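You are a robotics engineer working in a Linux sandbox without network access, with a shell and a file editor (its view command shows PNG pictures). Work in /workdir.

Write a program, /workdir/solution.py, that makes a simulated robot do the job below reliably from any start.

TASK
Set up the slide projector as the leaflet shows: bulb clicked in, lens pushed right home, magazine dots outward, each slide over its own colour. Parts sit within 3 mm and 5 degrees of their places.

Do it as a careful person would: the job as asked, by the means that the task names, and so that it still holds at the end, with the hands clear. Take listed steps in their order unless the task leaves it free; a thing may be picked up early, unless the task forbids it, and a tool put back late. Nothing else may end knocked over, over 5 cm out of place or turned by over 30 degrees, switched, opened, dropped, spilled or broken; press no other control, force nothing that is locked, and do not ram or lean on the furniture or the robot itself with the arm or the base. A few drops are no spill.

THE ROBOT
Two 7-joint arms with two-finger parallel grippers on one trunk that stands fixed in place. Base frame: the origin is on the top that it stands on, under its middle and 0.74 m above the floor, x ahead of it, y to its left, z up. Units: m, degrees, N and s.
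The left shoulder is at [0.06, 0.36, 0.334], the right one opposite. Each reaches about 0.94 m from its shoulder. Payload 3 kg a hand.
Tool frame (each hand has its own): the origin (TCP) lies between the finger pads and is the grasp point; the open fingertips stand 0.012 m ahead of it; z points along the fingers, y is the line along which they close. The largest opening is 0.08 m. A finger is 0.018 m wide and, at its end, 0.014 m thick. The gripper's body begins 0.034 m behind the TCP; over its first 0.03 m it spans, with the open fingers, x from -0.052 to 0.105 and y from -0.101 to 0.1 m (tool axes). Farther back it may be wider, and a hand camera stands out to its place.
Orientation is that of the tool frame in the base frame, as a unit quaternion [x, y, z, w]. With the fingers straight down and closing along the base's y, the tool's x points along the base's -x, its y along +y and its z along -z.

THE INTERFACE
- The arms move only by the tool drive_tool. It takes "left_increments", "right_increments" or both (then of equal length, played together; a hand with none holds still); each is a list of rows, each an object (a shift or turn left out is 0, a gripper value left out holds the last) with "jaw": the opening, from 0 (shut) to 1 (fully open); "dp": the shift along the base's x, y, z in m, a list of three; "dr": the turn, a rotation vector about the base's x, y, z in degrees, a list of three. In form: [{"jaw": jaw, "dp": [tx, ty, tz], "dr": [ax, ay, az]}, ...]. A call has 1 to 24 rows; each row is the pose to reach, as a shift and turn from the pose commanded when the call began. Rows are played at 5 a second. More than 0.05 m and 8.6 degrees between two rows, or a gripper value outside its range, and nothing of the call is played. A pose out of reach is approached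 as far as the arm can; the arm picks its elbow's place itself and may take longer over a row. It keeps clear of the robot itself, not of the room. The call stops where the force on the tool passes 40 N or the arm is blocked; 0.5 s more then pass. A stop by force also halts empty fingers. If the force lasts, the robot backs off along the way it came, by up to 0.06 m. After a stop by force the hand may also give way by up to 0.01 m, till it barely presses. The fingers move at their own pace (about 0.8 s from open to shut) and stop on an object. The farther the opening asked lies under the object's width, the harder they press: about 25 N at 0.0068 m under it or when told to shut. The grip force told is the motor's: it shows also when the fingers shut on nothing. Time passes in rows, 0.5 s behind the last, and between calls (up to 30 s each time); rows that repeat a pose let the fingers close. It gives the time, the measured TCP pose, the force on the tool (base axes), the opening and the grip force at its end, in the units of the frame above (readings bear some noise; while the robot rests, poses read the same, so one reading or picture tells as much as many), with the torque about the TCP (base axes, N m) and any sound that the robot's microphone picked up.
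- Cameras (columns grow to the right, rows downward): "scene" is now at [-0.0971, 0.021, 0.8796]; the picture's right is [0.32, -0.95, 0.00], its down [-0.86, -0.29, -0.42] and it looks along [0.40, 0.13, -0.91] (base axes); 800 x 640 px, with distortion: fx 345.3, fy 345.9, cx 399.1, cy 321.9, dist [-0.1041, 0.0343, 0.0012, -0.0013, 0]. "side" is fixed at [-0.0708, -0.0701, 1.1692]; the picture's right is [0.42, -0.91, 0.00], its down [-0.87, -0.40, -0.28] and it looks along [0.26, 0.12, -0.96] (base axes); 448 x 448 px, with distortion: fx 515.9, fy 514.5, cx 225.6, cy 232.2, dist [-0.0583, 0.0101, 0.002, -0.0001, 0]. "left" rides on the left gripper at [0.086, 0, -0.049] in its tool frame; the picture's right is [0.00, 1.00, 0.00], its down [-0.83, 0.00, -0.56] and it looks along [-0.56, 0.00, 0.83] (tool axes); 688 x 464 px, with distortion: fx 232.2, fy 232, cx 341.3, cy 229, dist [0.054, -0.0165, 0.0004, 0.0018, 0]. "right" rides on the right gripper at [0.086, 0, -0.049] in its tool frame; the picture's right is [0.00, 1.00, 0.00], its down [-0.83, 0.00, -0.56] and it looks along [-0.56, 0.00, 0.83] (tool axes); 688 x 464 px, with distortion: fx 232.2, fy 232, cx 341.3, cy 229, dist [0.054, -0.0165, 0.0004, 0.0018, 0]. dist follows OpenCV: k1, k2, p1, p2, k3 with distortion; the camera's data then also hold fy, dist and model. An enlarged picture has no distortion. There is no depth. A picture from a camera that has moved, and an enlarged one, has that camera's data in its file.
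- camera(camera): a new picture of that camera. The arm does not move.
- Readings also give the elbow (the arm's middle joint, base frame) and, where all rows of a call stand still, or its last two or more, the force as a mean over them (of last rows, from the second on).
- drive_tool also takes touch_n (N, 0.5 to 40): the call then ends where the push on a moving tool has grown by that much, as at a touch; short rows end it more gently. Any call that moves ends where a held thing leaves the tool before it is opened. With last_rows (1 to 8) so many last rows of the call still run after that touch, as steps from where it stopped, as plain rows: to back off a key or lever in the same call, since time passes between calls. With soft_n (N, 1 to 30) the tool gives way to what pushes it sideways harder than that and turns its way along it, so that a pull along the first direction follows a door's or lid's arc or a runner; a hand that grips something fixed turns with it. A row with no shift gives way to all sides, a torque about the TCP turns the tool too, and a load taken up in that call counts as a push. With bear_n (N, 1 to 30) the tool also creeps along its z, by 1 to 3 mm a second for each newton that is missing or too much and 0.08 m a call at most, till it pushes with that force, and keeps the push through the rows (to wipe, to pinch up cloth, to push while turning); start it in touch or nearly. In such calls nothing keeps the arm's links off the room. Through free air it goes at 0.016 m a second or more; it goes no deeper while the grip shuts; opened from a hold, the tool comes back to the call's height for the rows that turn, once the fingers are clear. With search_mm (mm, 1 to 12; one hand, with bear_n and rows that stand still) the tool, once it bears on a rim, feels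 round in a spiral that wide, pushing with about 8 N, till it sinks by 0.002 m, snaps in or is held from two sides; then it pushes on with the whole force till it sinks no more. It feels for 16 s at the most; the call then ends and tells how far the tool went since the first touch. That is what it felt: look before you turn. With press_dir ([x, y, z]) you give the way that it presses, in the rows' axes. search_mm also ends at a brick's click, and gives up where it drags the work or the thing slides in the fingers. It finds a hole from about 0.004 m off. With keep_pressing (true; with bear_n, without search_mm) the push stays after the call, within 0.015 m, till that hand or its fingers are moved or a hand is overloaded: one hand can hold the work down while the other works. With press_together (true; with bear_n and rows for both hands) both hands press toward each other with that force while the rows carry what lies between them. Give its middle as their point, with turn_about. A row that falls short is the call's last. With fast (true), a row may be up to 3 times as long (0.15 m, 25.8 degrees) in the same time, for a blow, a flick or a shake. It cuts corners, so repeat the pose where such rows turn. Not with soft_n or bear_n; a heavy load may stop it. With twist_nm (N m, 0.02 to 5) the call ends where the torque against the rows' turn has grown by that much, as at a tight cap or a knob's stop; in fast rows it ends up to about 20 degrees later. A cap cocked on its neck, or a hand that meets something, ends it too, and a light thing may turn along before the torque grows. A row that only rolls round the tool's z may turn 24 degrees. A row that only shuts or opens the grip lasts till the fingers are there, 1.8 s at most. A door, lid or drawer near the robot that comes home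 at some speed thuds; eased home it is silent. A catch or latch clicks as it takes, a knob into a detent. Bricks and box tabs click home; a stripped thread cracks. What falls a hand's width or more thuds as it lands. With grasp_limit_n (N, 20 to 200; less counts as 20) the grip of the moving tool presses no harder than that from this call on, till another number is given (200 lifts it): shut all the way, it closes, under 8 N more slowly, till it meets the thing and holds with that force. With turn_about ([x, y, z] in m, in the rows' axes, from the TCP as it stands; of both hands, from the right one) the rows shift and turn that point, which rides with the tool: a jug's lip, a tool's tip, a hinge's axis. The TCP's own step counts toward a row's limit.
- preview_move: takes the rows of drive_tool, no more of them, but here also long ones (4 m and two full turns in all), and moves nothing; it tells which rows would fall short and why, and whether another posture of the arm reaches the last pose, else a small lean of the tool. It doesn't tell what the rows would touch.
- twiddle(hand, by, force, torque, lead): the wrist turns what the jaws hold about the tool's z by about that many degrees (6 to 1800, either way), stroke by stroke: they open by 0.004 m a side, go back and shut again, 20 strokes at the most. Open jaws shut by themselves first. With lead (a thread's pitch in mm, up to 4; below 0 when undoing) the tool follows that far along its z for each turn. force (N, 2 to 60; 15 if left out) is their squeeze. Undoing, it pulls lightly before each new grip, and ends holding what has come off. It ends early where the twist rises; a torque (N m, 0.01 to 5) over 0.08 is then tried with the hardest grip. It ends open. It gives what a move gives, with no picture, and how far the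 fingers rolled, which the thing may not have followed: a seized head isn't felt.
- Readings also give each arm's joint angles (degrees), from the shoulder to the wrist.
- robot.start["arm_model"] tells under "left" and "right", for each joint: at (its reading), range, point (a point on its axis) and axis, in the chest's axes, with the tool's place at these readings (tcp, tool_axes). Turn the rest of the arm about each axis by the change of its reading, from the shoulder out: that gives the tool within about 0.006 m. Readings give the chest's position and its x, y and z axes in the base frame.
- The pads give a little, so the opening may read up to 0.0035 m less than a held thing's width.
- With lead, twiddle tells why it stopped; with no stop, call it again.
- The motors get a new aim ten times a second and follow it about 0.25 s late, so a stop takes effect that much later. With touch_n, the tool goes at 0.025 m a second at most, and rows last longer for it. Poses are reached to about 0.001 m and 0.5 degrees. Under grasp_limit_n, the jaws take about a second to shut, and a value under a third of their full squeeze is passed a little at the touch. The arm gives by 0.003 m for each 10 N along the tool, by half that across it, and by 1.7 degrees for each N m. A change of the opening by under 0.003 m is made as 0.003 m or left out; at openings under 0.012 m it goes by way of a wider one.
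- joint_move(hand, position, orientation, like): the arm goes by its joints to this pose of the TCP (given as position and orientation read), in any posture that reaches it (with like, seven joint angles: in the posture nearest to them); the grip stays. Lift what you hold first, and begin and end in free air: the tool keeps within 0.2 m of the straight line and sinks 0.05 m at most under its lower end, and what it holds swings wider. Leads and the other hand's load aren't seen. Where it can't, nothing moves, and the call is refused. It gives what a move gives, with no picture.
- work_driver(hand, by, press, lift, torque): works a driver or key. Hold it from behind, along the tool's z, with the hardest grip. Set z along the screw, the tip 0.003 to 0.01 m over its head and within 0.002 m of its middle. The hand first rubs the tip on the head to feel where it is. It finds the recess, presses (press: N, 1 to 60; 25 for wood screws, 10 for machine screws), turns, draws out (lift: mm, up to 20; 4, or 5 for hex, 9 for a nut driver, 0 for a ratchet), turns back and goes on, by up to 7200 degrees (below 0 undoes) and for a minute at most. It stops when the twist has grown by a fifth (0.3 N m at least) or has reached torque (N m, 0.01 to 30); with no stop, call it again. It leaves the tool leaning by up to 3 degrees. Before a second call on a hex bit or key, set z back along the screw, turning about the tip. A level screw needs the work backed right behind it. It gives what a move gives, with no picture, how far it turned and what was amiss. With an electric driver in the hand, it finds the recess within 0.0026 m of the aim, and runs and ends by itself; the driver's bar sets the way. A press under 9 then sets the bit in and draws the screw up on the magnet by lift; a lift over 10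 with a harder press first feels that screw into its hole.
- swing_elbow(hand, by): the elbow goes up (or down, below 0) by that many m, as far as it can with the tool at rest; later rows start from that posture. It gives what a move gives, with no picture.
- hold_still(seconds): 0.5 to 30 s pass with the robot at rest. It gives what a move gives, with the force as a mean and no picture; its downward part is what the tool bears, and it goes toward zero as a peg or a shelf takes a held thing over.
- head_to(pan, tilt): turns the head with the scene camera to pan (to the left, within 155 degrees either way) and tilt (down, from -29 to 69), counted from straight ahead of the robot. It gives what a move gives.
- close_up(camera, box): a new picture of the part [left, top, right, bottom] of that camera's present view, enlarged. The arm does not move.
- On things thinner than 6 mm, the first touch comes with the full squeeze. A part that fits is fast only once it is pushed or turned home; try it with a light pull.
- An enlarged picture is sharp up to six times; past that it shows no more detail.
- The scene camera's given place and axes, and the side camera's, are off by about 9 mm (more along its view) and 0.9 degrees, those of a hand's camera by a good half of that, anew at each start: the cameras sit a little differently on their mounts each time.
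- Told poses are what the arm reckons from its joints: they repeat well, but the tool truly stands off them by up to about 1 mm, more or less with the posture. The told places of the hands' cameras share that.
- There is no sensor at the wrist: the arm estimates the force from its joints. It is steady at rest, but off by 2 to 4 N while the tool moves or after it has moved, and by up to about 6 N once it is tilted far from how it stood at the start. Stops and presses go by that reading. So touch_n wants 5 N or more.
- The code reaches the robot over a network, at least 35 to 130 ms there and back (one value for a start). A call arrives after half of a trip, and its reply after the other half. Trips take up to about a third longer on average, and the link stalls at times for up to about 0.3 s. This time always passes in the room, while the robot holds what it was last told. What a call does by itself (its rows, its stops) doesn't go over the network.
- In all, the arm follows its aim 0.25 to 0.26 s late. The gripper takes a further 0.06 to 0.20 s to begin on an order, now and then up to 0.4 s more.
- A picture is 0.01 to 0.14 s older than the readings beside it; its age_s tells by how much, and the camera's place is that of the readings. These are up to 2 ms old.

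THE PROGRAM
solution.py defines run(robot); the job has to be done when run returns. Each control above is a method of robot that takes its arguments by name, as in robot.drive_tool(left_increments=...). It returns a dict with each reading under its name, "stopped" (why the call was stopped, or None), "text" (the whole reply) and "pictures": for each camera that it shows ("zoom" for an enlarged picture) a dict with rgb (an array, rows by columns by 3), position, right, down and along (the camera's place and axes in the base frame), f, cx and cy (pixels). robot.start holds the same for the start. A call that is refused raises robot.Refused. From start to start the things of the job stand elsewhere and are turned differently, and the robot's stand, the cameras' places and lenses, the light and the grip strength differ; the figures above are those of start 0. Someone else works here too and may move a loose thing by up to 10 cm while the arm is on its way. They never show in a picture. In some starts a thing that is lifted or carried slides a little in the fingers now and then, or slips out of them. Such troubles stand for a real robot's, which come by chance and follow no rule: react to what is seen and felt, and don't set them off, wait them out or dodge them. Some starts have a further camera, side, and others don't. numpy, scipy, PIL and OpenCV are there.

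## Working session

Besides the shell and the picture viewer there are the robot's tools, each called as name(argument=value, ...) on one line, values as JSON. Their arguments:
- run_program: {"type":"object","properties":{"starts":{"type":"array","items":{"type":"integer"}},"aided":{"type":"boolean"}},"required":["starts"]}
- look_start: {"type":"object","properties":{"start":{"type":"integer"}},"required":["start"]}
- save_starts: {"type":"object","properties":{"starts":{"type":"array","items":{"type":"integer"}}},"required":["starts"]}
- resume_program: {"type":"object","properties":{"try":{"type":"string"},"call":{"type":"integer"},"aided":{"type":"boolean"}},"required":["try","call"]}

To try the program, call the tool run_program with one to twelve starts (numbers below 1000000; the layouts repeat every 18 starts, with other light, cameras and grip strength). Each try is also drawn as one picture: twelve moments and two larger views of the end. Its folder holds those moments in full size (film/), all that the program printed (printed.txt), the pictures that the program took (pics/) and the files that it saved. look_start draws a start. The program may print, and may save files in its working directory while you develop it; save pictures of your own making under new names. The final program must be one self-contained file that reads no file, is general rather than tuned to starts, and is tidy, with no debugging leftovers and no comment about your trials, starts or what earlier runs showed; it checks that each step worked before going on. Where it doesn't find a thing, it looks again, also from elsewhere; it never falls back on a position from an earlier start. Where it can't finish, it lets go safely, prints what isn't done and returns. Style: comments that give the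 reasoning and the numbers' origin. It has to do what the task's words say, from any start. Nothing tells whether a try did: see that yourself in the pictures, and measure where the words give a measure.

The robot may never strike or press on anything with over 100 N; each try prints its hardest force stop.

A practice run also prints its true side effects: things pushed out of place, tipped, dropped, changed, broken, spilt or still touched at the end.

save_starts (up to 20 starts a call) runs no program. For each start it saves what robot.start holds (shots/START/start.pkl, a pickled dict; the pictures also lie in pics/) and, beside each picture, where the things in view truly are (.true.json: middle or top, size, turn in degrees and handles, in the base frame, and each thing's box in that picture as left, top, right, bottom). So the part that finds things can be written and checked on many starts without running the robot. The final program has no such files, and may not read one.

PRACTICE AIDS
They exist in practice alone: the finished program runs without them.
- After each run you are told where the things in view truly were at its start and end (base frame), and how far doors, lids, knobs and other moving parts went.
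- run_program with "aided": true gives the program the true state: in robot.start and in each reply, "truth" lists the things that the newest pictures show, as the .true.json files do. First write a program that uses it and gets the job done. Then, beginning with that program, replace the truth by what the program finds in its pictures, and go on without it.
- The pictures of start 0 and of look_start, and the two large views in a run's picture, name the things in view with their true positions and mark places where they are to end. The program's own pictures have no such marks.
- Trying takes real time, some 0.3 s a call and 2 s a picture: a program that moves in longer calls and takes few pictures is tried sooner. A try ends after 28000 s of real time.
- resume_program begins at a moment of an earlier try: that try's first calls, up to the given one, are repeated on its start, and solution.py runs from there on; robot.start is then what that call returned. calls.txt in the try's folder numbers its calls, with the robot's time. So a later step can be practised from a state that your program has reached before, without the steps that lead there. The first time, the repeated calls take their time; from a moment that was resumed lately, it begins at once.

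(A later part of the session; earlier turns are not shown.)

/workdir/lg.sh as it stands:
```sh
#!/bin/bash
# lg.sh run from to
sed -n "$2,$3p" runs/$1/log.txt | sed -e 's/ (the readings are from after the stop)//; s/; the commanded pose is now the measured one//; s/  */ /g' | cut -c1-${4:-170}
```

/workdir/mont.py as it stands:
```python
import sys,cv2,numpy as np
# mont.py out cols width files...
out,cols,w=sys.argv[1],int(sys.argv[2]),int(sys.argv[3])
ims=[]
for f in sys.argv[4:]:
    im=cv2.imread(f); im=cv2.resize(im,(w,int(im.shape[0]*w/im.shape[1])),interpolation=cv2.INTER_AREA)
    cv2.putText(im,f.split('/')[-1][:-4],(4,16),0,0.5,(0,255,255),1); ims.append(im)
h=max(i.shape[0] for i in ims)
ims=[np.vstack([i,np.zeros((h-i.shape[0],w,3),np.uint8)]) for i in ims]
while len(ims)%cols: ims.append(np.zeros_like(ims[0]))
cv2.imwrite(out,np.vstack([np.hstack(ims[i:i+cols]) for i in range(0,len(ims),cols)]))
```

run_program(starts=[429,430,431,432,433,434,435,436], aided=true)

```text
start 429: the program ran to its end; ended at 2150 s after 1203 calls; force stops 0; side effects: none; picture: runs/057_start429/film.png
truly, at the start (base frame, m): slide projector middle [0.304, 0.12, 0.059], turned 100.0 degrees; condenser lens middle [0.333, 0.358, 0.03], turned -101.0 degrees; heat filter middle [0.325, 0.315, 0.03], turned -101.0 degrees; lamp house cover middle [0.425, 0.495, 0.048], turned -123.0 degrees; projection lens middle [0.392, -0.072, 0.023], turned 179.0 degrees; slide magazine middle [0.536, -0.259, 0.014], turned 98.0 degrees; red slide middle [0.236, -0.162, 0.029], turned -125.0 degrees; white slide middle [0.298, -0.074, 0.029], turned -125.0 degrees; blue slide middle [0.215, -0.192, 0.029], turned -125.0 degrees; yellow slide middle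 [0.277, -0.103, 0.029], turned -125.0 degrees; green slide middle [0.256, -0.133, 0.029], turned -125.0 degrees; leaflet middle [0.615, 0.089, 0.133], turned -96.0 degrees; lens cradle middle [0.425, -0.125, 0.008], turned -90.0 degrees; glass rack middle [0.329, 0.337, 0.01], turned -101.0 degrees; slide rack middle [0.256, -0.133, 0.009], turned -125.0 degrees; lamp block middle [0.26, 0.445, 0.01], turned -90.0 degrees
truly, at the end (base frame, m): slide projector middle [0.304, 0.12, 0.059], turned 100.0 degrees; condenser lens middle [0.271, 0.06, 0.084], turned 100.0 degrees; heat filter middle [0.266, 0.095, 0.084], turned 100.0 degrees; lamp house cover middle [0.271, 0.059, 0.098], turned 100.0 degrees; projection lens middle [0.249, 0.187, 0.083], turned 100.0 degrees; slide magazine middle [0.358, 0.129, 0.064], turned 100.0 degrees; red slide middle [0.366, 0.086, 0.079], turned 100.0 degrees; white slide middle [0.362, 0.108, 0.079], turned 100.0 degrees; blue slide middle [0.359, 0.13, 0.079], turned 100.0 degrees; yellow slide middle [0.355, 0.151, 0.079], turned 100.0 degrees; green slide middle [0.352, 0.172, 0.079], turned 100.0 degrees; lamp block middle [0.26, 0.445, 0.01], turned -90.0 degrees
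Setback: dropped on purpose.
Setback: dropped on purpose.
Setback: the condenser isn't where it was.
Setback: the condenser doesn't go in.
Setback: dropped on purpose.
Setback: dropped on purpose.
Setback: dropped on purpose.
Setback: something is in the way of the fingers at the lens.
Setback: something is in the way of the fingers at the lens.
Setback: something is in the way of the fingers at the lens.
Setback: dropped on purpose.
Setback: the right arm didn't get there: stopped (right hand): the held thing left the tool; the commanded pose is now the measured one.
Setback: dropped on purpose.
Setback: dropped on purpose.
Setback: dropped on purpose.
Setback: something is in the way of the fingers at the red slide.
Setback: the red slide isn't where it was.
The projector is set up.

start 430: the program ran to its end; ended at 2718 s after 1194 calls; force stops 1, the hardest at 40 N; side effects: projector cradle was pushed out of place; picture: runs/057_start430/film.png
truly, at the start (base frame, m): slide projector middle [0.301, 0.176, 0.059], turned -88.0 degrees; condenser lens middle [0.232, 0.393, 0.03], turned -106.0 degrees; heat filter middle [0.22, 0.351, 0.03], turned -106.0 degrees; lamp house cover middle [0.36, 0.434, 0.048], turned 100.0 degrees; projection lens middle [0.403, -0.007, 0.022], turned 100.0 degrees; slide magazine middle [0.302, -0.242, 0.014], turned 69.0 degrees; red slide middle [0.255, -0.097, 0.029], turned -114.0 degrees; white slide middle [0.3, 0.001, 0.029], turned -114.0 degrees; blue slide middle [0.241, -0.13, 0.029], turned -114.0 degrees; yellow slide middle [0.285, -0.032, 0.029], turned -114.0 degrees; green slide middle [0.27, -0.064, 0.029], turned -114.0 degrees; projector bulb middle [0.059, 0.484, 0.014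], turned 71.0 degrees; leaflet middle [0.565, 0.152, 0.133], turned -87.0 degrees; lens cradle middle [0.374, -0.077, 0.008], turned -90.0 degrees; slide rack middle [0.27, -0.064, 0.009], turned -114.0 degrees
truly, at the end (base frame, m): slide projector middle [0.301, 0.176, 0.059], turned -88.0 degrees; condenser lens middle [0.342, 0.232, 0.084], turned -89.0 degrees; heat filter middle [0.342, 0.196, 0.084], turned -88.0 degrees; lamp house cover middle [0.341, 0.232, 0.098], turned -88.0 degrees; projection lens middle [0.344, 0.102, 0.083], turned -89.0 degrees; slide magazine middle [0.246, 0.174, 0.064], turned -89.0 degrees; red slide middle [0.244, 0.218, 0.079], turned -88.0 degrees; white slide middle [0.245, 0.196, 0.079], turned 92.0 degrees; blue slide middle [0.246, 0.174, 0.079], turned 91.0 degrees; yellow slide middle [0.245, 0.152, 0.079], turned -89.0 degrees; green slide middle [0.246, 0.13, 0.079], turned -89.0 degrees; lamp block middle [0.21, 0.495, 0.01], turned -90.0 degrees
Setback: dropped on purpose.
Setback: dropped on purpose.
Setback: dropped on purpose.
Setback: the heat filter isn't where it was.
Setback: the heat filter isn't where it was.
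Setback: dropped on purpose.
Setback: dropped on purpose.
Setback: the green slide doesn't go in.
Setback: the green slide doesn't go in.
Setback: dropped on purpose.
Setback: dropped on purpose.
Setback: the red slide isn't where it was.
Setback: no hand gets at the red slide.
Setback: the fingers missed the white slide.
The projector is set up.

start 431: the program ran to its end; ended at 1953 s after 1002 calls; force stops 0; side effects: none; picture: runs/057_start431/film.png
truly, at the start (base frame, m): slide projector middle [0.3, 0.009, 0.059], turned 175.0 degrees; condenser lens middle [0.322, 0.255, 0.03], turned -107.0 degrees; heat filter middle [0.309, 0.213, 0.03], turned -107.0 degrees; lamp house cover middle [0.502, 0.288, 0.048], turned -150.0 degrees; projection lens middle [0.369, -0.178, 0.023], turned -94.0 degrees; slide magazine middle [0.462, -0.397, 0.014], turned 171.0 degrees; red slide middle [0.224, -0.318, 0.029], turned -124.0 degrees; white slide middle [0.285, -0.229, 0.029], turned -124.0 degrees; blue slide middle [0.204, -0.348, 0.029], turned -124.0 degrees; yellow slide middle [0.264, -0.259, 0.029], turned -124.0 degrees; green slide middle [0.244, -0.289, 0.029], turned -124.0 degrees; projector bulb middle [0.079, 0.202, 0.014], turned 110.0 degrees; leaflet middle [0.598, -0.052, 0.133], turned -83.0 degrees; glass rack middle [0.316, 0.234, 0.01], turned -107.0 degrees; lens cradle middle [0.425, -0.225, 0.008], turned -90.0 degrees
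truly, at the end (base frame, m): slide projector middle [0.33, 0.067, 0.059], turned 175.0 degrees; condenser lens middle [0.38, 0.02, 0.084], turned -5.0 degrees; heat filter middle [0.344, 0.025, 0.084], turned -6.0 degrees; lamp house cover middle [0.381, 0.019, 0.098], turned -5.0 degrees; projection lens middle [0.251, 0.033, 0.083], turned 175.0 degrees; slide magazine middle [0.334, 0.122, 0.064], turned 175.0 degrees; red slide middle [0.378, 0.117, 0.079], turned 175.0 degrees; white slide middle [0.356, 0.12, 0.079], turned 175.0 degrees; blue slide middle [0.335, 0.121, 0.079], turned 175.0 degrees; yellow slide middle [0.312, 0.124, 0.079], turned 175.0 degrees; green slide middle [0.291, 0.127, 0.079], turned 175.0 degrees; projector bulb middle [0.419, 0.017, 0.088], turned 148.0 degrees
Setback: the left arm finds no way.
Setback: dropped on purpose.
Setback: dropped on purpose.
Setback: dropped on purpose.
Setback: dropped on purpose.
Setback: something is in the way of the fingers at the lens.
Setback: something is in the way of the fingers at the lens.
Setback: dropped on purpose.
Setback: dropped on purpose.
Setback: dropped on purpose.
Setback: dropped on purpose.
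The projector is set up.

start 432: the program ran to its end; ended at 584 s after 258 calls; force stops 0; side effects: none; picture: runs/057_start432/film.png
truly, at the start (base frame, m): slide projector middle [0.215, 0.152, 0.059], turned -6.0 degrees; condenser lens middle [0.21, 0.4, 0.03], turned -82.0 degrees; heat filter middle [0.216, 0.356, 0.03], turned -82.0 degrees; lamp house cover middle [0.343, 0.424, 0.048], turned -12.0 degrees; projection lens middle [0.347, -0.053, 0.028], turned -145.0 degrees; slide magazine middle [0.382, -0.212, 0.014], turned 105.0 degrees; red slide middle [0.189, -0.155, 0.029], turned -62.0 degrees; white slide middle [0.138, -0.06, 0.029], turned -62.0 degrees; blue slide middle [0.206, -0.187, 0.029], turned -62.0 degrees; yellow slide middle [0.155, -0.092, 0.029], turned -62.0 degrees; green slide middle [0.172, -0.124, 0.029], turned -62.0 degrees; projector bulb middle [0.315, 0.535, 0.014], turned 85.0 degrees; glass rack middle [0.213, 0.378, 0.01], turned -82.0 degrees; lamp block middle [0.21, 0.495, 0.01], turned -90.0 degrees
truly, at the end (base frame, m): slide projector middle [0.215, 0.152, 0.059], turned -6.0 degrees; condenser lens middle [0.198, 0.364, 0.045], turned -81.0 degrees; heat filter middle [0.216, 0.355, 0.03], turned -82.0 degrees; lamp house cover middle [0.472, 0.409, 0.048], turned -44.0 degrees; projection lens middle [0.347, -0.053, 0.028], turned -145.0 degrees; slide magazine middle [0.382, -0.212, 0.014], turned 105.0 degrees; red slide middle [0.189, -0.155, 0.029], turned -62.0 degrees; white slide middle [0.138, -0.06, 0.029], turned -62.0 degrees; blue slide middle [0.206, -0.187, 0.029], turned -62.0 degrees; yellow slide middle [0.155, -0.092, 0.029], turned -62.0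 degrees; green slide middle [0.172, -0.124, 0.029], turned -62.0 degrees; projector bulb middle [0.127, 0.204, 0.088], turned 97.0 degrees; lamp block middle [0.21, 0.495, 0.01], turned -90.0 degrees
Setback: dropped on purpose.
Setback: dropped on purpose.
Setback: dropped on purpose.
Setback: the heat filter isn't where it was.
Setback: the heat filter isn't where it was.
Setback: the heat filter isn't where it was.
Setback: the heat filter isn't where it was.
Setback: the heat filter isn't where it was.
Setback: the heat filter isn't where it was.
Setback: the heat filter isn't where it was.
Setback: the heat filter isn't where it was.
Setback: the heat filter isn't where it was.
Setback: the heat filter isn't where it was.
Not done: condenser, heat filter, cover, lens, magazine, red slide, white slide, blue slide, yellow slide, green slide.

start 433: the program ran to its end; ended at 1501 s after 823 calls; force stops 0; side effects: none; picture: runs/057_start433/film.png
truly, at the start (base frame, m): slide projector middle [0.288, 0.007, 0.059], turned -74.0 degrees; condenser lens middle [0.256, 0.244, 0.03], turned -93.0 degrees; heat filter middle [0.254, 0.2, 0.03], turned -93.0 degrees; lamp house cover middle [0.367, 0.328, 0.048], turned -89.0 degrees; projection lens middle [0.357, -0.192, 0.023], turned 94.0 degrees; slide magazine middle [0.385, -0.448, 0.014], turned 116.0 degrees; red slide middle [0.262, -0.343, 0.029], turned -71.0 degrees; white slide middle [0.226, -0.242, 0.029], turned -71.0 degrees; blue slide middle [0.274, -0.377, 0.029], turned -71.0 degrees; yellow slide middle [0.238, -0.276, 0.029], turned -71.0 degrees; green slide middle [0.25, -0.31, 0.029], turned -71.0 degrees; projector bulb middle [0.176, 0.28, 0.014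], turned 34.0 degrees; leaflet middle [0.588, -0.028, 0.133], turned -88.0 degrees; lens cradle middle [0.425, -0.225, 0.008], turned -90.0 degrees; slide rack middle [0.25, -0.31, 0.009], turned -71.0 degrees
truly, at the end (base frame, m): slide projector middle [0.288, 0.007, 0.059], turned -74.0 degrees; condenser lens middle [0.314, 0.07, 0.084], turned -74.0 degrees; heat filter middle [0.324, 0.036, 0.084], turned -74.0 degrees; lamp house cover middle [0.313, 0.07, 0.098], turned 106.0 degrees; projection lens middle [0.349, -0.054, 0.083], turned -74.0 degrees; slide magazine middle [0.236, -0.009, 0.064], turned -74.0 degrees; red slide middle [0.225, 0.033, 0.079], turned 105.0 degrees; white slide middle [0.23, 0.012, 0.079], turned -74.0 degrees; blue slide middle [0.236, -0.009, 0.079], turned -74.0 degrees; yellow slide middle [0.242, -0.03, 0.079], turned -74.0 degrees; green slide middle [0.248, -0.051, 0.079], turned -74.0 degrees; projector bulb middle [0.303, 0.108, 0.088], turned -134.0 degrees
Setback: dropped on purpose.
Setback: dropped on purpose.
Setback: dropped on purpose.
Setback: the right hand didn't get there: stopped in row 7 (right hand): the held thing left the tool; the commanded pose is now the measured one.
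Setback: dropped on purpose.
Setback: dropped on purpose.
Setback: dropped on purpose.
Setback: dropped on purpose.
Setback: the green slide seems to have slipped.
The projector is set up.

start 434: the program ran to its end; ended at 1414 s after 710 calls; force stops 0; side effects: none; picture: runs/057_start434/film.png
truly, at the start (base frame, m): slide projector middle [0.271, 0.219, 0.059], turned -100.0 degrees; condenser lens middle [0.188, 0.45, 0.03], turned -85.0 degrees; heat filter middle [0.193, 0.406, 0.03], turned -85.0 degrees; lamp house cover middle [0.405, 0.547, 0.048], turned 1.0 degrees; projection lens middle [0.458, 0.084, 0.023], turned 111.0 degrees; slide magazine middle [0.506, -0.188, 0.014], turned 43.0 degrees; red slide middle [0.167, -0.084, 0.029], turned -103.0 degrees; white slide middle [0.192, 0.021, 0.029], turned -103.0 degrees; blue slide middle [0.159, -0.119, 0.029], turned -103.0 degrees; yellow slide middle [0.184, -0.014, 0.029], turned -103.0 degrees; green slide middle [0.175, -0.049, 0.029], turned -103.0 degrees; projector bulb middle [0.107, 0.464, 0.014], turned -14.0 degrees; lamp block middle [0.26, 0.545, 0.01], turned -90.0 degrees; leaflet middle [0.648, 0.183, 0.133], turned -90.0 degrees; glass rack middle [0.191, 0.428, 0.01], turned -85.0 degrees; lens cradle middle [0.425, -0.025, 0.008], turned -90.0 degrees
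truly, at the end (base frame, m): slide projector middle [0.271, 0.219, 0.059], turned -100.0 degrees; condenser lens middle [0.321, 0.265, 0.084], turned -100.0 degrees; heat filter middle [0.315, 0.23, 0.084], turned 79.0 degrees; lamp house cover middle [0.322, 0.266, 0.098], turned -100.0 degrees; projection lens middle [0.299, 0.138, 0.083], turned -100.0 degrees; slide magazine middle [0.217, 0.229, 0.064], turned -100.0 degrees; red slide middle [0.017, 0.206, 0.025], turned -85.0 degrees; white slide middle [0.222, 0.251, 0.079], turned -100.0 degrees; blue slide middle [-0.055, 0.247, 0.002], turned -46.0 degrees; yellow slide middle [0.213, 0.208, 0.079], turned -100.0 degrees; green slide middle [0.209, 0.186, 0.079], turned -100.0 degrees; projector bulb middle [0.329, 0.303, 0.088], turned 30.0 degrees; lamp block middle [0.26, 0.545, 0.01], turned -90.0 degrees; glass rack middle [0.19, 0.429, 0.01], turned -84.0 degrees
Setback: dropped on purpose.
Setback: dropped on purpose.
Setback: the left arm didn't get there: stopped (left hand): the held thing left the tool; the commanded pose is now the measured one.
Setback: the right hand didn't get there: stopped in row 6 (right hand): the held thing left the tool; the commanded pose is now the measured one.
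Setback: dropped on purpose.
Setback: dropped on purpose.
Setback: dropped on purpose.
Setback: the blue slide isn't where it was.
Setback: no hand has room to take the red slide.
Setback: no hand has room to take the red slide.
Setback: the right arm finds no way.
Setback: the right arm finds no way.
Setback: the right arm finds no way.
Setback: the left arm finds no way.
Setback: no hand has room to take the red slide.
Setback: no hand has room to take the red slide.
Setback: the left arm finds no way.
Not done: red slide, blue slide.

start 435: the program ran to its end; ended at 2023 s after 1084 calls; force stops 0; side effects: projector condenser was dropped, not set down; projector magazine was dropped, not set down; projector cover was dropped, not set down; picture: runs/057_start435/film.png
truly, at the start (base frame, m): slide projector middle [0.331, 0.11, 0.059], turned -107.0 degrees; condenser lens middle [0.188, 0.349, 0.03], turned -57.0 degrees; heat filter middle [0.211, 0.312, 0.03], turned -57.0 degrees; lamp house cover middle [0.44, 0.365, 0.048], turned 116.0 degrees; projection lens middle [0.363, -0.119, 0.028], turned 176.0 degrees; slide magazine middle [0.466, -0.329, 0.014], turned 71.0 degrees; red slide middle [0.209, -0.178, 0.029], turned -120.0 degrees; white slide middle [0.263, -0.084, 0.029], turned -120.0 degrees; blue slide middle [0.191, -0.209, 0.029], turned -120.0 degrees; yellow slide middle [0.245, -0.115, 0.029], turned -120.0 degrees; green slide middle [0.227, -0.147, 0.029], turned -120.0 degrees; projector bulb middle [0.336, 0.467, 0.014], turned -13.0 degrees; leaflet middle [0.641, 0.078, 0.133], turned -94.0 degrees; lamp block middle [0.271, 0.46, 0.01], turned -121.0 degrees; glass rack middle [0.2, 0.33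, 0.01], turned -57.0 degrees
truly, at the end (base frame, m): slide projector middle [0.331, 0.11, 0.059], turned -107.0 degrees; condenser lens middle [0.387, 0.15, 0.084], turned -106.0 degrees; heat filter middle [0.377, 0.115, 0.084], turned -106.0 degrees; lamp house cover middle [0.388, 0.151, 0.098], turned 73.0 degrees; projection lens middle [0.349, 0.026, 0.083], turned -107.0 degrees; slide magazine middle [0.279, 0.126, 0.064], turned -107.0 degrees; red slide middle [0.291, 0.168, 0.079], turned -107.0 degrees; white slide middle [0.285, 0.147, 0.079], turned 73.0 degrees; blue slide middle [0.279, 0.125, 0.079], turned -107.0 degrees; yellow slide middle [0.273, 0.104, 0.079], turned -107.0 degrees; green slide middle [0.265, 0.083, 0.079], turned -107.0 degrees; projector bulb middle [0.399, 0.187, 0.088], turned 33.0 degrees; lamp block middle [0.271, 0.46, 0.01], turned -121.0 degrees
Setback: dropped on purpose.
Setback: dropped on purpose.
Setback: dropped on purpose.
Setback: the cover isn't where it was.
Setback: the left hand didn't get there: stopped in row 7 (left hand): the held thing left the tool; the commanded pose is now the measured one.
Setback: dropped on purpose.
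Setback: dropped on purpose.
Setback: the right arm didn't get there: stopped (right hand): the held thing left the tool; the commanded pose is now the measured one.
Setback: dropped on purpose.
Setback: dropped on purpose.
Setback: dropped on purpose.
Setback: the blue slide seems to have slipped.
The projector is set up.

start 436: the program ran to its end; ended at 1932 s after 1043 calls; force stops 0; side effects: none; picture: runs/057_start436/film.png
truly, at the start (base frame, m): slide projector middle [0.2, 0.019, 0.059], turned 10.0 degrees; condenser lens middle [0.218, 0.247, 0.03], turned -104.0 degrees; heat filter middle [0.207, 0.204, 0.03], turned -104.0 degrees; lamp house cover middle [0.321, 0.271, 0.048], turned -89.0 degrees; projection lens middle [0.333, -0.193, 0.03], turned -79.0 degrees; slide magazine middle [0.459, -0.253, 0.014], turned -12.0 degrees; red slide middle [0.241, -0.255, 0.029], turned -73.0 degrees; white slide middle [0.209, -0.152, 0.029], turned -73.0 degrees; blue slide middle [0.251, -0.289, 0.029], turned -73.0 degrees; yellow slide middle [0.22, -0.186, 0.029], turned -73.0 degrees; green slide middle [0.23, -0.22, 0.029], turned -73.0 degrees; projector bulb middle [0.331, 0.445, 0.014], turned 127.0 degrees; leaflet middle [0.519, 0.062, 0.133], turned -90.0 degrees; lens cradle middle [0.334, -0.197, 0.008], turned -79.0 degrees; slide rack middle [0.23, -0.22, 0.009], turned -73.0 degrees
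truly, at the end (base frame, m): slide projector middle [0.2, 0.019, 0.059], turned 10.0 degrees; condenser lens middle [0.14, 0.051, 0.084], turned -170.0 degrees; heat filter middle [0.175, 0.057, 0.084], turned 10.0 degrees; lamp house cover middle [0.139, 0.051, 0.098], turned 10.0 degrees; projection lens middle [0.267, 0.073, 0.083], turned 10.0 degrees; slide magazine middle [0.21, -0.035, 0.064], turned 10.0 degrees; red slide middle [0.166, -0.043, 0.079], turned 10.0 degrees; white slide middle [0.188, -0.039, 0.079], turned 10.0 degrees; blue slide middle [0.209, -0.035, 0.079], turned 10.0 degrees; yellow slide middle [0.231, -0.032, 0.079], turned 10.0 degrees; green slide middle [0.253, -0.026, 0.079], turned 10.0 degrees; projector bulb middle [0.101, 0.044, 0.088], turned 164.0 degrees
Setback: dropped on purpose.
Setback: dropped on purpose.
Setback: dropped on purpose.
Setback: dropped on purpose.
Setback: dropped on purpose.
Setback: dropped on purpose.
Setback: the left arm would come too near the robot.
Setback: dropped on purpose.
Setback: dropped on purpose.
The projector is set up.
```

```bash
cd /workdir; for s in 435 433 436; do echo $s; grep -n "DROP\|left the tool\|thud" runs/057_start$s/log.txt | cut -c1-120; done; echo; grep -n "TRULY MOVED lens cradle\|stopped.*force\|40" runs/057_start430/log.txt | grep -v "found\|survey\|tilts\|plan_pick\|real\|push_home" | cut -c1-200 | head -20
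```

```text
435
40:  DROP condenser [373. 314. 194.]
41:      > drive_tool 152.3 heard: thud
100:  DROP heat filter [501.  75. 250.]
101:      > drive_tool 379.6 heard: thud
156:  DROP cover [408. 184. 288.]
221:      > drive_tool 774.0 stopped in row 7 (left hand): the held thing left the tool; the commanded pose is now the m
222:Setback: the left hand didn't get there: stopped in row 7 (left hand): the held thing left the tool; the commanded p
261:  DROP lens [326. -52. 125.]
305:  DROP magazine [298.  76. 246.]
325:      > joint_move 1100.9 stopped (right hand): the held thing left the tool; the commanded pose is now the measured
326:Setback: the right arm didn't get there: stopped (right hand): the held thing left the tool; the commanded pose is n
381:  DROP red slide [ 393. -141.  258.]
382:      > drive_tool 1310.7 heard: thud
420:  DROP white slide [261.  -1. 195.]
421:      > drive_tool 1425.2 heard: thud
463:  DROP blue slide [ 262. -148.  181.]
464:      > drive_tool 1549.5 heard: thud
433
19:  DROP bulb [297. 274. 151.]
20:      > drive_tool 81.8 heard: thud
41:  DROP cover [540.  88. 536.]
43:      > drive_tool 140.6 heard: thud
90:  DROP condenser [330. 268. 203.]
91:      > drive_tool 316.5 heard: thud
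140:      > drive_tool 503.3 stopped in row 7 (right hand): the held thing left the tool; the commanded pose is now the 
141:Setback: the right hand didn't get there: stopped in row 7 (right hand): the held thing left the tool; the commanded
212:  DROP lens [ 363. -149.  146.]
213:      > drive_tool 717.5 heard: thud
257:  DROP magazine [ 510. -443.  161.]
258:      > drive_tool 879.0 heard: thud
296:  DROP red slide [ 237. -107.  204.]
297:      > drive_tool 1006.8 heard: thud
315:  DROP white slide [ 247. -125.  165.]
316:      > drive_tool 1057.4 heard: thud
436
25:  DROP bulb [319. 143. 185.]
47:  DROP cover [400. 248. 242.]
95:  DROP condenser [169. 154. 224.]
96:      > drive_tool 325.5 heard: thud
142:  DROP heat filter [398.  28. 420.]
143:      > drive_tool 502.4 heard: thud
280:  DROP lens [352.  20. 129.]
321:  DROP magazine [343. -75. 223.]
385:  DROP red slide [ 209. -158.  181.]
386:      > drive_tool 1353.8 heard: thud
418:  DROP blue slide [ 216. -149.  180.]
419:      > drive_tool 1476.1 heard: thud

61:      ! TRULY MOVED lens cradle [ 13. -50.   0.] between None 182.6 joint_move
395:  DROP white slide [340. -17. 250.]
499:      > drive_tool 1741.7 stopped in row 11 (left hand): the force on the tool passed its limit at 40 N (the readings are from after the stop); the commanded pose is now the measured one
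645:      ! TRULY MOVED lens cradle [  4. -50.   0.] between 2299.2 2305.9 drive_tool
648:      ! TRULY MOVED lens cradle [ -2. -13.   0.] between 2305.9 2307.6 drive_tool
```

```bash
cd /workdir; n=$(grep -n "DROP condenser" runs/057_start432/log.txt | cut -d: -f1); ./lg.sh 057_start432 $n $((n+42)) 190 | grep -v "tilts"
```

```text
 DROP condenser [243. 355. 186.]
Setback: dropped on purpose.
 recover False t 222 real 392
 survey t 224 real 393
 overview -> True
 f029_heat_filter confirm found 0.45 share 0.63 moved [-0.5 -4.7 -0.4] [0.2 0. 2.3] vs truth [-0.8 -3.5 -0.1]
 f030_heat_filter climb5 w0.025 found 0.44 share 0.63 moved [-1.1 -1. -0.1] [0.1 0. 0.5] vs truth [ 0.7 -2.9 -0.1]
 f031_heat_filter climb12 w0.042 found 0.47 share 1.00 moved [-5.4 -9. 2.5] [-24.5 11.3 5.4] vs truth [-1.8 1.5 -1. ]
 f032_condenser climb5 w0.048 found 0.43 share 1.00 moved [13.2 1.4 -0. ] [ 0.1 0.1 -2.8] vs truth [ 22.4 -1.8 -15. ]
 f033_condenser climb12 w0.141 found 0.45 share 0.89 moved [ 9.6 40.3 -12.6] [-80.2 99.7 -95.8] vs truth [ 16.1 29.5 -20.6]
 look_out heat filter t 228 real 476
 f034_heat_filter climb12 w0.010 found 0.44 share 0.67 moved [-35.7 -14.1 -30.9] [56.9 68.8 -2.6] vs truth [ -7.7 -5.6 -23.9]
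 look_out heat filter t 261 real 505
 f035_heat_filter climb5 w0.006 found 0.36 share 0.69 moved [ 1.9 2.6 -0.2] [ 0. -0. -5.1] vs truth [-15.9 -4. -0.2]
 f036_heat_filter climb12 w0.024 found 0.51 share 0.83 moved [ 15.9 235.9 -53.1] [-67.6 64.5 79.5] vs truth [-2.2 1.7 -2.6]
 look_out heat filter t 272 real 524
 f037_heat_filter climb12 w0.035 found 0.70 share 1.00 moved [-5.9 7.7 -6.3] [ 6.8 47.3 19.3] vs truth [-0.9 0.3 0.7]
 survey -> leaflet [596 52 0] d2; projector [215 153 0] d1; cover [471 408 0] d1; magazine [ 380 -212 0] d2; lens [345 -54 26] d2; red slide [ 189 -157 29] d2; blue slide [ 206 -188 29] d1; 
 inspect heat filter t 291 real 543
 f038_heat_filter climb5 w0.002 found 0.39 share 0.35 moved [-1.6 3.5 -0.2] [-0. 0. 1.9] vs truth [ 3. 8.2 -0.2]
 f039_heat_filter climb12 w0.003 found 0.40 share 0.40 moved [-24.9 -14.1 -1.9] [-29. 43. -57.4] vs truth [-1.1 -0.4 5.1]
 f040_heat_filter climb5 w0.003 found 0.55 share 0.21 moved [-5.1 -4.9 -0.1] [ -0. -0. -18.5] vs truth [ 1.2 1. -0.1]
 f041_heat_filter climb12 w0.003 found 0.43 share 0.34 moved [-28.2 -36.5 -31.3] [ 55.4 69.5 -24.1] vs truth [ -4.1 -23.2 -24.3]
Setback: the heat filter isn't where it was.
 recover False t 306 real 569
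 survey t 306 real 569
 overview -> True
 f042_heat_filter climb12 w0.021 found 0.72 share 0.51 moved [ 5.7 4.4 -9.3] [ 7.1 -4.4 -2.6] vs truth [ 5.4 5.6 -9. ]
 survey -> leaflet [596 52 0]; projector [215 153 0] d1; cover [471 408 0] d1; magazine [ 380 -212 0] d2; lens [345 -54 26] d2; red slide [ 189 -157 29] d2; blue slide [ 206 -188 29] d1; yel
 inspect heat filter t 317 real 608
 f043_heat_filter climb5 w0.008 found 0.56 share 0.34 moved [-2.7 1.3 0. ] [-0. 0. -0.5] vs truth [ 0.6 -1.8 0. ]
 f044_heat_filter climb12 w0.014 found 0.61 share 0.42 moved [-3.4 -8.2 -7. ] [ -62.6 20.3 -133.3] vs truth [-1. -1. -0.]
 f045_heat_filter refine found 0.54 share 0.42 moved [-0.1 1. 0.5] [ 1.9 0.3 -0. ] vs truth [-1.1 -0. 0.4]
 f046_heat_filter climb4 w0.543 found 0.54 share 0.42 moved [-0. 0.1 0. ] [ 0.1 0. -0. ] vs truth [-1.1 0. 0.5]
 f047_heat_filter climb5 w0.003 found 0.45 share 0.30 moved [-7.6 -0.9 0.2] [ 0. -0. 5.3] vs truth [ 6.4 -2.5 0.2]
 f048_heat_filter climb12 w0.008 found 0.43 share 0.59 moved [-10.6 -7.3 1.2] [ -9.5 -19. 27.3] vs truth [-6.6 -0.5 8.2]
Setback: the heat filter isn't where it was.
 recover False t 332 real 647
 survey t 332 real 647
 overview -> True
 f049_heat_filter climb12 w0.025 found 0.84 share 0.43 moved [ 6.5 5.4 -11.9] [ 7.3 -4.5 -2.9] vs truth [ 6.1 6.6 -11.7]
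```

```bash
cd /workdir; R=runs/057_start432; python3 mont.py v/a.png 3 480 $R/f031_heat_filter.jpg $R/f037_heat_filter.jpg $R/f045_heat_filter.jpg; grep "survey ->" $R/log.txt | tail -1 | tr ';' '\n' | grep "cond\|heat"; ./lg.sh 057_start430 484 503 200 | grep -v "tilts\|survey ->"; echo; ./lg.sh 057_start430 52 63 200 | grep -v "tilts\|survey ->"; echo;  ./lg.sh 057_start430 634 650 200 | grep -v "tilts\|survey ->"
```

```text
 heat filter [222 361  19] d14
 condenser [220 362  30] d27
 plan_pick -> red slide inf None None None
 clear_way red slide t 1667 real 2297
 plan_pick -> red slide inf None None None
 plan_pick -> white slide inf None None None
 plan_pick -> blue slide inf None None None
 drag red slide t 1667 real 2298
 f178_red_slide refine found 0.77 share 0.26 moved [ 5.1 0.6 -4.3] [2.9 1.3 4. ] vs truth [14.6 -0.4 14.8]
 plan_pick -> red slide inf None None None
 clear_way red slide t 1709 real 2350
 plan_pick -> red slide inf None None None
 plan_pick -> white slide inf None None None
 plan_pick -> blue slide inf None None None
 drag red slide t 1709 real 2350
 f179_red_slide refine found 0.91 share 0.23 moved [ 0.8 0.2 -0.5] [0.9 0.5 0.6] vs truth [15.4 -0.2 14.4]
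 > BEAR left [0.2706, 0.0478, 0.0647] [0.5, 0.9, -1.5] 24 [-0.077 -0.134 -0. ]
 > drive_tool 1741.7 stopped in row 11 (left hand): the force on the tool passed its limit at 40 N
 inspect red slide t 1744 real 2380
 f180_red_slide climb12 w0.148 found 0.96 share 0.40 moved [ -0.3 -3.2 -57.1] [ 12.5 122.6 -48.2] vs truth [-1.7 -0.1 0.9]
 f181_red_slide refine found 0.67 share 0.68 moved [ 0.1 -0.1 0.2] [ 0.1 0.1 -0.1] vs truth [-1.6 -0.2 1.1]
 plan_pick -> red slide inf None None None

 overview -> True
 f013_lens confirm found 0.06 share 1.00 moved [ 4.8 -1.4 0.2] [-0. -0. 4.3] vs truth [ 63.7 103. -1.4]
 f014_cover climb12 w0.087 found 0.73 share 1.00 moved [ 108.6 -116.5 25.7] [-127.4 -3.2 -119.6] vs truth [-6.5 47. 48.7]
 f015_cover climb12 w0.042 found 0.73 share 1.00 moved [-2.5 33.4 1.9] [ 3.1 2.6 91.6] vs truth [-5.4 46.9 46.9]
 f016_lens climb5 w0.180 found 0.69 share 1.00 moved [-3.9 -5.5 -4.2] [-6.2 1.9 0.7] vs truth [-0.2 -0.8 -3.2]
 f017_lens climb12 w0.115 found 0.66 share 1.00 moved [-1.7 -6.1 -8.8] [-29.8 -20.4 2.4] vs truth [ 2. -1.5 -7.8]
 inspect cover t 152 real 349
 ! TRULY MOVED lens cradle [ 13. -50. 0.] between None 182.6 joint_move
 f018_cover refine found 0.94 share 1.00 moved [ 2.2 0.5 -2. ] [-0.5 0.4 -0.1] vs truth [-4.3 47.5 46.7]
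 f019_cover climb0 w0.772 found 0.77 share 1.00 moved [ 0.3 0.1 -2.9] [-0.4 -2. 0.1] vs truth [38.3 12.3 41. ]

 plan_pick -> blue slide inf None None None
== install white slide t 2253 real 2831
 plan_pick -> white slide inf None None None
 clear_way white slide t 2253 real 2831
 plan_pick -> white slide inf None None None
 plan_pick -> blue slide inf None None None
 drag white slide t 2253 real 2831
 f232_white_slide refine found 0.91 share 1.00 moved [-0.1 0.1 -0.1] [-0.1 0.2 0.1] vs truth [ 0.6 -0.3 -0.7]
 f233_white_slide climb2 w0.908 found 0.91 share 1.00 moved [-0. -0. -0.2] [0. 0.1 0. ] vs truth [ 0.6 -0.3 -0.7]
 > drive_tool 2299.2 stopped in row 21 (right hand): TOUCH
 ! TRULY MOVED white slide [ 75. -125. -1.] between 2299.2 2305.9 drive_tool
 ! TRULY MOVED lens cradle [ 4. -50. 0.] between 2299.2 2305.9 drive_tool
 > BEAR right [0.4348, -0.1304, 0.0173] [-1.7, 3.9, 8.4] 24 [ 0.077 -0.134 -0. ]
 ! TRULY MOVED white slide [ 14. -22. 0.] between 2305.9 2307.6 drive_tool
 ! TRULY MOVED lens cradle [ -2. -13. 0.] between 2305.9 2307.6 drive_tool
 > BEAR right [0.4471, -0.1537, 0.0175] [-3.2, 3.2, 7.2] 4 [ 0.013 -0.022 -0. ]
 inspect white slide t 2310 real 2887
```

View /workdir/v/a.png

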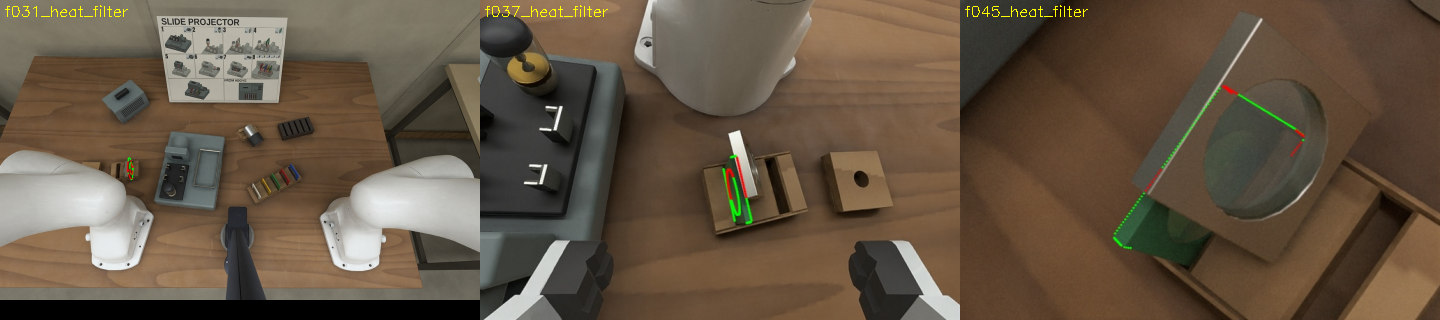

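```bash
cd /workdir; F='tilts\|survey ->\|climb\|overview\|recover\|survey t'; ./lg.sh 057_start435 36 92 150 | grep -v "$F"; echo ...; ./lg.sh 057_start435 156 245 150 | grep -v "$F"; echo ...; ./lg.sh 057_start435 305 350 150 | grep -v "$F"
```

```text
 f014_condenser refine found 0.73 share 0.87 moved [-0.5 -0.9 -0.2] [ 0.1 0.1 -0. ] vs truth [-0.3 -0.3 -0.2]
 f015_heat_filter refine found 0.85 share 0.63 moved [ 2. -0.1 0.4] [-0.2 -0.1 -1.6] vs truth [ 0.8 -0.4 0.3]
 grasp -> width 9.5
 put_in condenser visit 3.7 [ 35. 19. -8. 118. 10. 90. 6.] t 149 real 272
 DROP condenser [373. 314. 194.]
 > drive_tool 152.3 heard: thud
Setback: dropped on purpose.
== install condenser t 158 real 354
 inspect condenser t 158 real 354
 f021_condenser refine found 0.88 share 1.00 moved [-0.1 -0.1 -0.3] [-0.3 0.5 -0.1] vs truth [ 0. 0.3 -0.5]
 plan_pick -> condenser inf None None None
 clear_way condenser t 188 real 404
 plan_pick -> condenser inf None None None
 plan_pick -> condenser inf None None None
 drag condenser t 188 real 406
 f025_condenser refine found 0.70 share 0.97 moved [ 0. 0. -0.] [0.1 0.1 0.1] vs truth [0.5 0.6 0.9]
 > drive_tool 240.3 stopped in row 20 (right hand): TOUCH
 ! TRULY MOVED condenser [-63. 64. 0.] between 240.3 244.5 drive_tool
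 > BEAR right [0.2672, 0.3361, 0.0267] [1.2, -0.7, 6.3] 14 [-0.064 0.064 -0. ]
 inspect condenser t 246 real 467
 f029_condenser refine found 0.74 share 1.00 moved [ 0.3 0.2 -0.3] [-0.5 0.3 0. ] vs truth [ 0.3 -0.2 0.6]
 plan_pick -> condenser 22.1 right grip w52 c8.0 visit 1.3 [65. 55. 8. 71. -9. 55. 36.]
 f031_condenser refine found 0.77 share 1.00 moved [-0.2 0.1 0.7] [ 0. -0.2 0.1] vs truth [0.2 0.1 0.7]
 > drive_tool 278.4 stopped in row 13 (right hand): TOUCH
 grasp -> width 51.0
 f033_condenser check_hold found 0.74 share 0.89 moved [ 0.5 -0.1 -1.2] [-0.1 -0.4 -0. ] vs truth [ 0.6 -0.1 1.3]
 hand_over condenser grip w52 c0.1 visit 3.5 [ 4. -15. 26. 143. 75. 63. 84.] visit 2.0 [ 19. -20. 2. 141. 62. 69. -89.] t 284 real 536
 f034_condenser check_hold found 0.79 share 0.89 moved [0.2 0.1 0.1] [-0.1 0.3 -0.1] vs truth [ 0.1 -0.1 0.3]
 f035_condenser hand_over found 0.83 share 0.89 moved [-0.1 0.2 -0.1] [ 0.5 0.3 -0.3] vs truth [-0.4 -0.2 0. ]
 grasp -> width 51.3
 f036_condenser check_hold found 0.78 share 0.84 moved [ 0.7 -0. -0.3] [0.1 0. 0.1] vs truth [-0.1 -0.1 -0.3]
 put_in condenser visit 6.9 [-35. -27. 77. 154. 19. 40. 97.] t 309 real 562
 f037_condenser check_hold found 0.79 share 0.84 moved [ 0.5 -0.1 -0.4] [0. 0.7 0.1] vs truth [ 0.6 0.3 -0.3]
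 f038_projector check_home found 0.58 share 0.70 moved [0.1 0.1 0.1] [-0. 0. -0.] vs truth [ 0.6 -0.1 -0. ]
 f039_condenser check_hold found 0.79 share 0.84 moved [ 0.7 -0. -0.5] [ 0. 0.6 -0. ] vs truth [-0.3 -0.6 -0.3]
 f040_projector check_home found 0.58 share 0.57 moved [ 0.1 -0.1 0. ] [ 0. -0. -0.] vs truth [ 0.7 -0.2 0. ]
 > drive_tool 334.8 stopped in row 8 (left hand): TOUCH
 push_home -> True off [-0.6 0.4 0.3] force [-1.1, -0.5, 0.9]
 f041_projector check_home found 0.66 share 0.49 moved [-0.1 0. 0.1] [-0. 0. 0.1] vs truth [ 0.6 -0.2 0.1]
...
 DROP cover [408. 184. 288.]
 ! TRULY MOVED leaflet [ 7. -2. 0.] between 586.9 588.3 drive_tool
Setback: dropped on purpose.
 look_out cover t 596 real 999
== install cover t 625 real 1052
 inspect cover t 625 real 1052
 f078_cover refine found 0.45 share 0.99 moved [ 4.4 -4. 8.9] [ 1.6 -8.1 0.2] vs truth [-10.6 26.7 83.5]
 plan_pick -> cover 15.4 left grip w3 c5.4 visit 2.6 [-31. 22. 13. 137. 55. 70. 19.]
 f082_cover refine found 0.28 share 1.00 moved [-9.7 -0.2 -1.8] [-6.5 5.7 -1.7] vs truth [-18.1 26. 80. ]
Setback: the cover isn't where it was.
 look_out cover t 672 real 1170
== install cover t 700 real 1221
 inspect cover t 700 real 1221
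 f093_cover refine found 0.90 share 1.00 moved [ 0.2 0.1 -0.2] [-0.3 0. -0. ] vs truth [ -5. -48.8 47.6]
 plan_pick -> cover 17.8 left grip w50 c3.6 visit 3.3 [-31. 31. 14. 126. 50. 67. 27.]
 f098_cover refine found 0.85 share 0.96 moved [-0.1 0. -0.5] [-0.1 -0. 0. ] vs truth [ -5.2 -48.6 47.3]
 grasp -> width 49.6
 f103_cover check_hold found 0.86 share 0.90 moved [-0.1 -0. -0.2] [ 0. -0.3 0.1] vs truth [ -5.4 -47.9 47.6]
 set_down cover t 734 real 1250
 > drive_tool 753.5 stopped in row 8 (left hand): TOUCH
 f104_cover refine found 0.83 share 1.00 moved [ 2. 2. -0.4] [ 0.3 -0.3 -0. ] vs truth [ 1. 0. -0.4]
 plan_pick -> cover 3.58 left grip w14 c0.0 visit 0.8 [-18. 21. -4. 116. 2. 43. -76.]
 f108_cover refine found 0.88 share 1.00 moved [-0.6 -0.5 -0. ] [-0.1 0.3 -0. ] vs truth [ 0.3 -0.5 -0.4]
 grasp -> width 13.9
 > drive_tool 774.0 stopped in row 7 (left hand): the held thing left the tool
Setback: the left hand didn't get there: stopped in row 7 (left hand): the held thing left the tool.
== install cover t 779 real 1333
 inspect cover t 779 real 1333
 f115_cover refine found 0.88 share 1.00 moved [ 5. 2.9 -0.1] [ 0. -0. -0.1] vs truth [-0. -0.3 -0.6]
 plan_pick -> cover 3.3 left grip w14 c0.0 visit 0.6 [-17. 23. -4. 114. 2. 44. -75.]
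 f119_cover refine found 0.88 share 1.00 moved [-0.2 -0.6 0.1] [-0.1 -0. -0. ] vs truth [-0.2 -0.9 -0.6]
 grasp -> width 13.9
 f123_cover check_hold found 0.84 share 0.76 moved [ 0.4 -0. 3.2] [ 0.2 -0.1 -0. ] vs truth [ 0.1 -0.9 -0.3]
 put_in cover visit 2.6 [ 19. -20. 15. 155. 7. 44. -79.] t 815 real 1354
 f124_cover check_hold found 0.80 share 0.76 moved [-0. 0. 0.] [-0. -0. -0.1] vs truth [-0.1 -0. -0.4]
...
 DROP magazine [298. 76. 246.]
Setback: dropped on purpose.
== install magazine t 1031 real 1573
 inspect magazine t 1031 real 1573
 f153_magazine refine found 0.85 share 1.00 moved [0.2 0.3 0.5] [ 0.2 -0.2 0.1] vs truth [ 0.1 -0.1 0.4]
 f154_magazine refine found 0.83 share 1.00 moved [-0.1 0.2 -0.3] [ 0.3 0.4 -0.1] vs truth [0. 0. 0.1]
 read_dots -> magazine None
 plan_pick -> magazine 16.2 right grip w58 c3.2 visit 1.9 [ 79. 20. 4. 129. 15. 48. -155.]
 f155_magazine refine found 0.80 share 1.00 moved [ 0.5 -0. 0.3] [-0.5 -0.3 0.2] vs truth [0.6 0. 0.4]
 grasp -> width 58.1
 f156_magazine check_hold found 0.65 share 0.97 moved [-0. -0. -0.] [ 0.1 0.2 -0.3] vs truth [0.4 0.1 0.8]
 set_down magazine t 1097 real 1625
 > unlike [ 17. 13. 2. 1. 4. -9. -32.]
 > joint_move 1100.9 stopped (right hand): the held thing left the tool
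Setback: the right arm didn't get there: stopped (right hand): the held thing left the tool.
== install magazine t 1107 real 1657
 inspect magazine t 1107 real 1657
 f158_magazine refine found 0.84 share 1.00 moved [ 0.5 -0.6 1. ] [-0.1 -0.9 -0.2] vs truth [ 0.2 -0.3 27.9]
 f160_magazine refine found 0.79 share 1.00 moved [-0.2 1. 0.1] [ 0.4 -0.1 0.1] vs truth [ 0.5 0.8 27.9]
 read_dots -> magazine red white blue yellow green
 plan_pick -> magazine inf None None None
 clear_way magazine t 1145 real 1675
 drag magazine t 1145 real 1675
 f162_magazine refine found 0.90 share 1.00 moved [-0.1 -0.2 0. ] [ 0.1 0.1 -0.1] vs truth [ 0.4 0.5 28.1]
 > drive_tool 1179.2 stopped in row 19 (right hand): TOUCH
 ! TRULY MOVED magazine [ 0. -58. 0.] between 1179.2 1182.2 drive_tool
 > BEAR right [0.1255, 0.1413, 0.042] [2.4, 3.9, 8.5] 10 [ 0. -0.06 -0. ]
 inspect magazine t 1185 real 1728
 f164_magazine refine found 0.85 share 1.00 moved [ 0.1 -2.3 -0.4] [ 0. -1. 0.3] vs truth [ 0.6 0.1 27.6]
```

```bash
cd /workdir; ls runs/057_start435 | grep -v "^[fos][0-9]"; grep -rl "not set down" runs --include=*.txt --include=*.json | head; F='tilts\|survey ->\|climb\|overview\|recover\|survey t'; grep -n "push_home\|TRULY\|heard" runs/057_start435/log.txt | cut -c1-130
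```

```text
calls.txt
film
film.png
log.txt
pics
printed.txt
solution.py
29:      > drive_tool 121.6 heard: snap
31:   push_home -> True off [-0.1  0.6  1. ] force [-0.3, 1.0, 2.9]
41:      > drive_tool 152.3 heard: thud
67:      ! TRULY MOVED condenser [-63.  64.   0.] between 240.3 244.5 drive_tool
91:   push_home -> True off [-0.6  0.4  0.3] force [-1.1, -0.5, 0.9]
101:      > drive_tool 379.6 heard: thud
147:   push_home -> True off [-0.  -0.2  0.1] force [1.2, 1.1, -1.1]
157:      ! TRULY MOVED leaflet [ 7. -2.  0.] between 586.9 588.3 drive_tool
250:   push_home -> True off [-0.1  0.1 -1.1] force [-0.9, -0.8, -0.5]
291:   push_home -> True off [ 0.9  0.3 -0.2] force [2.4, -1.3, -4.2]
346:      ! TRULY MOVED magazine [  0. -58.   0.] between 1179.2 1182.2 drive_tool
368:   push_home -> True off [ 0.   0.3 -1.1] force [-0.2, -1.1, 1.9]
382:      > drive_tool 1310.7 heard: thud
407:   push_home -> True off [ 0.4  0.1 -0.4] force [-0.8, -1.3, 1.7]
421:      > drive_tool 1425.2 heard: thud
450:   push_home -> True off [ 0.6 -0.   0.3] force [-2.0, 0.9, 2.1]
464:      > drive_tool 1549.5 heard: thud
506:   push_home -> True off [-0.5 -0.7 -0. ] force [3.0, 1.2, 1.3]
539:   push_home -> True off [-0.7  0.4  0.2] force [3.3, -1.0, 1.2]
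552:      ! TRULY MOVED white slide [-86. -88.  -1.] between 1906.3 1912.0 drive_tool
576:   push_home -> True off [-0.2 -0.2  0.3] force [1.2, 2.8, -0.1]
```

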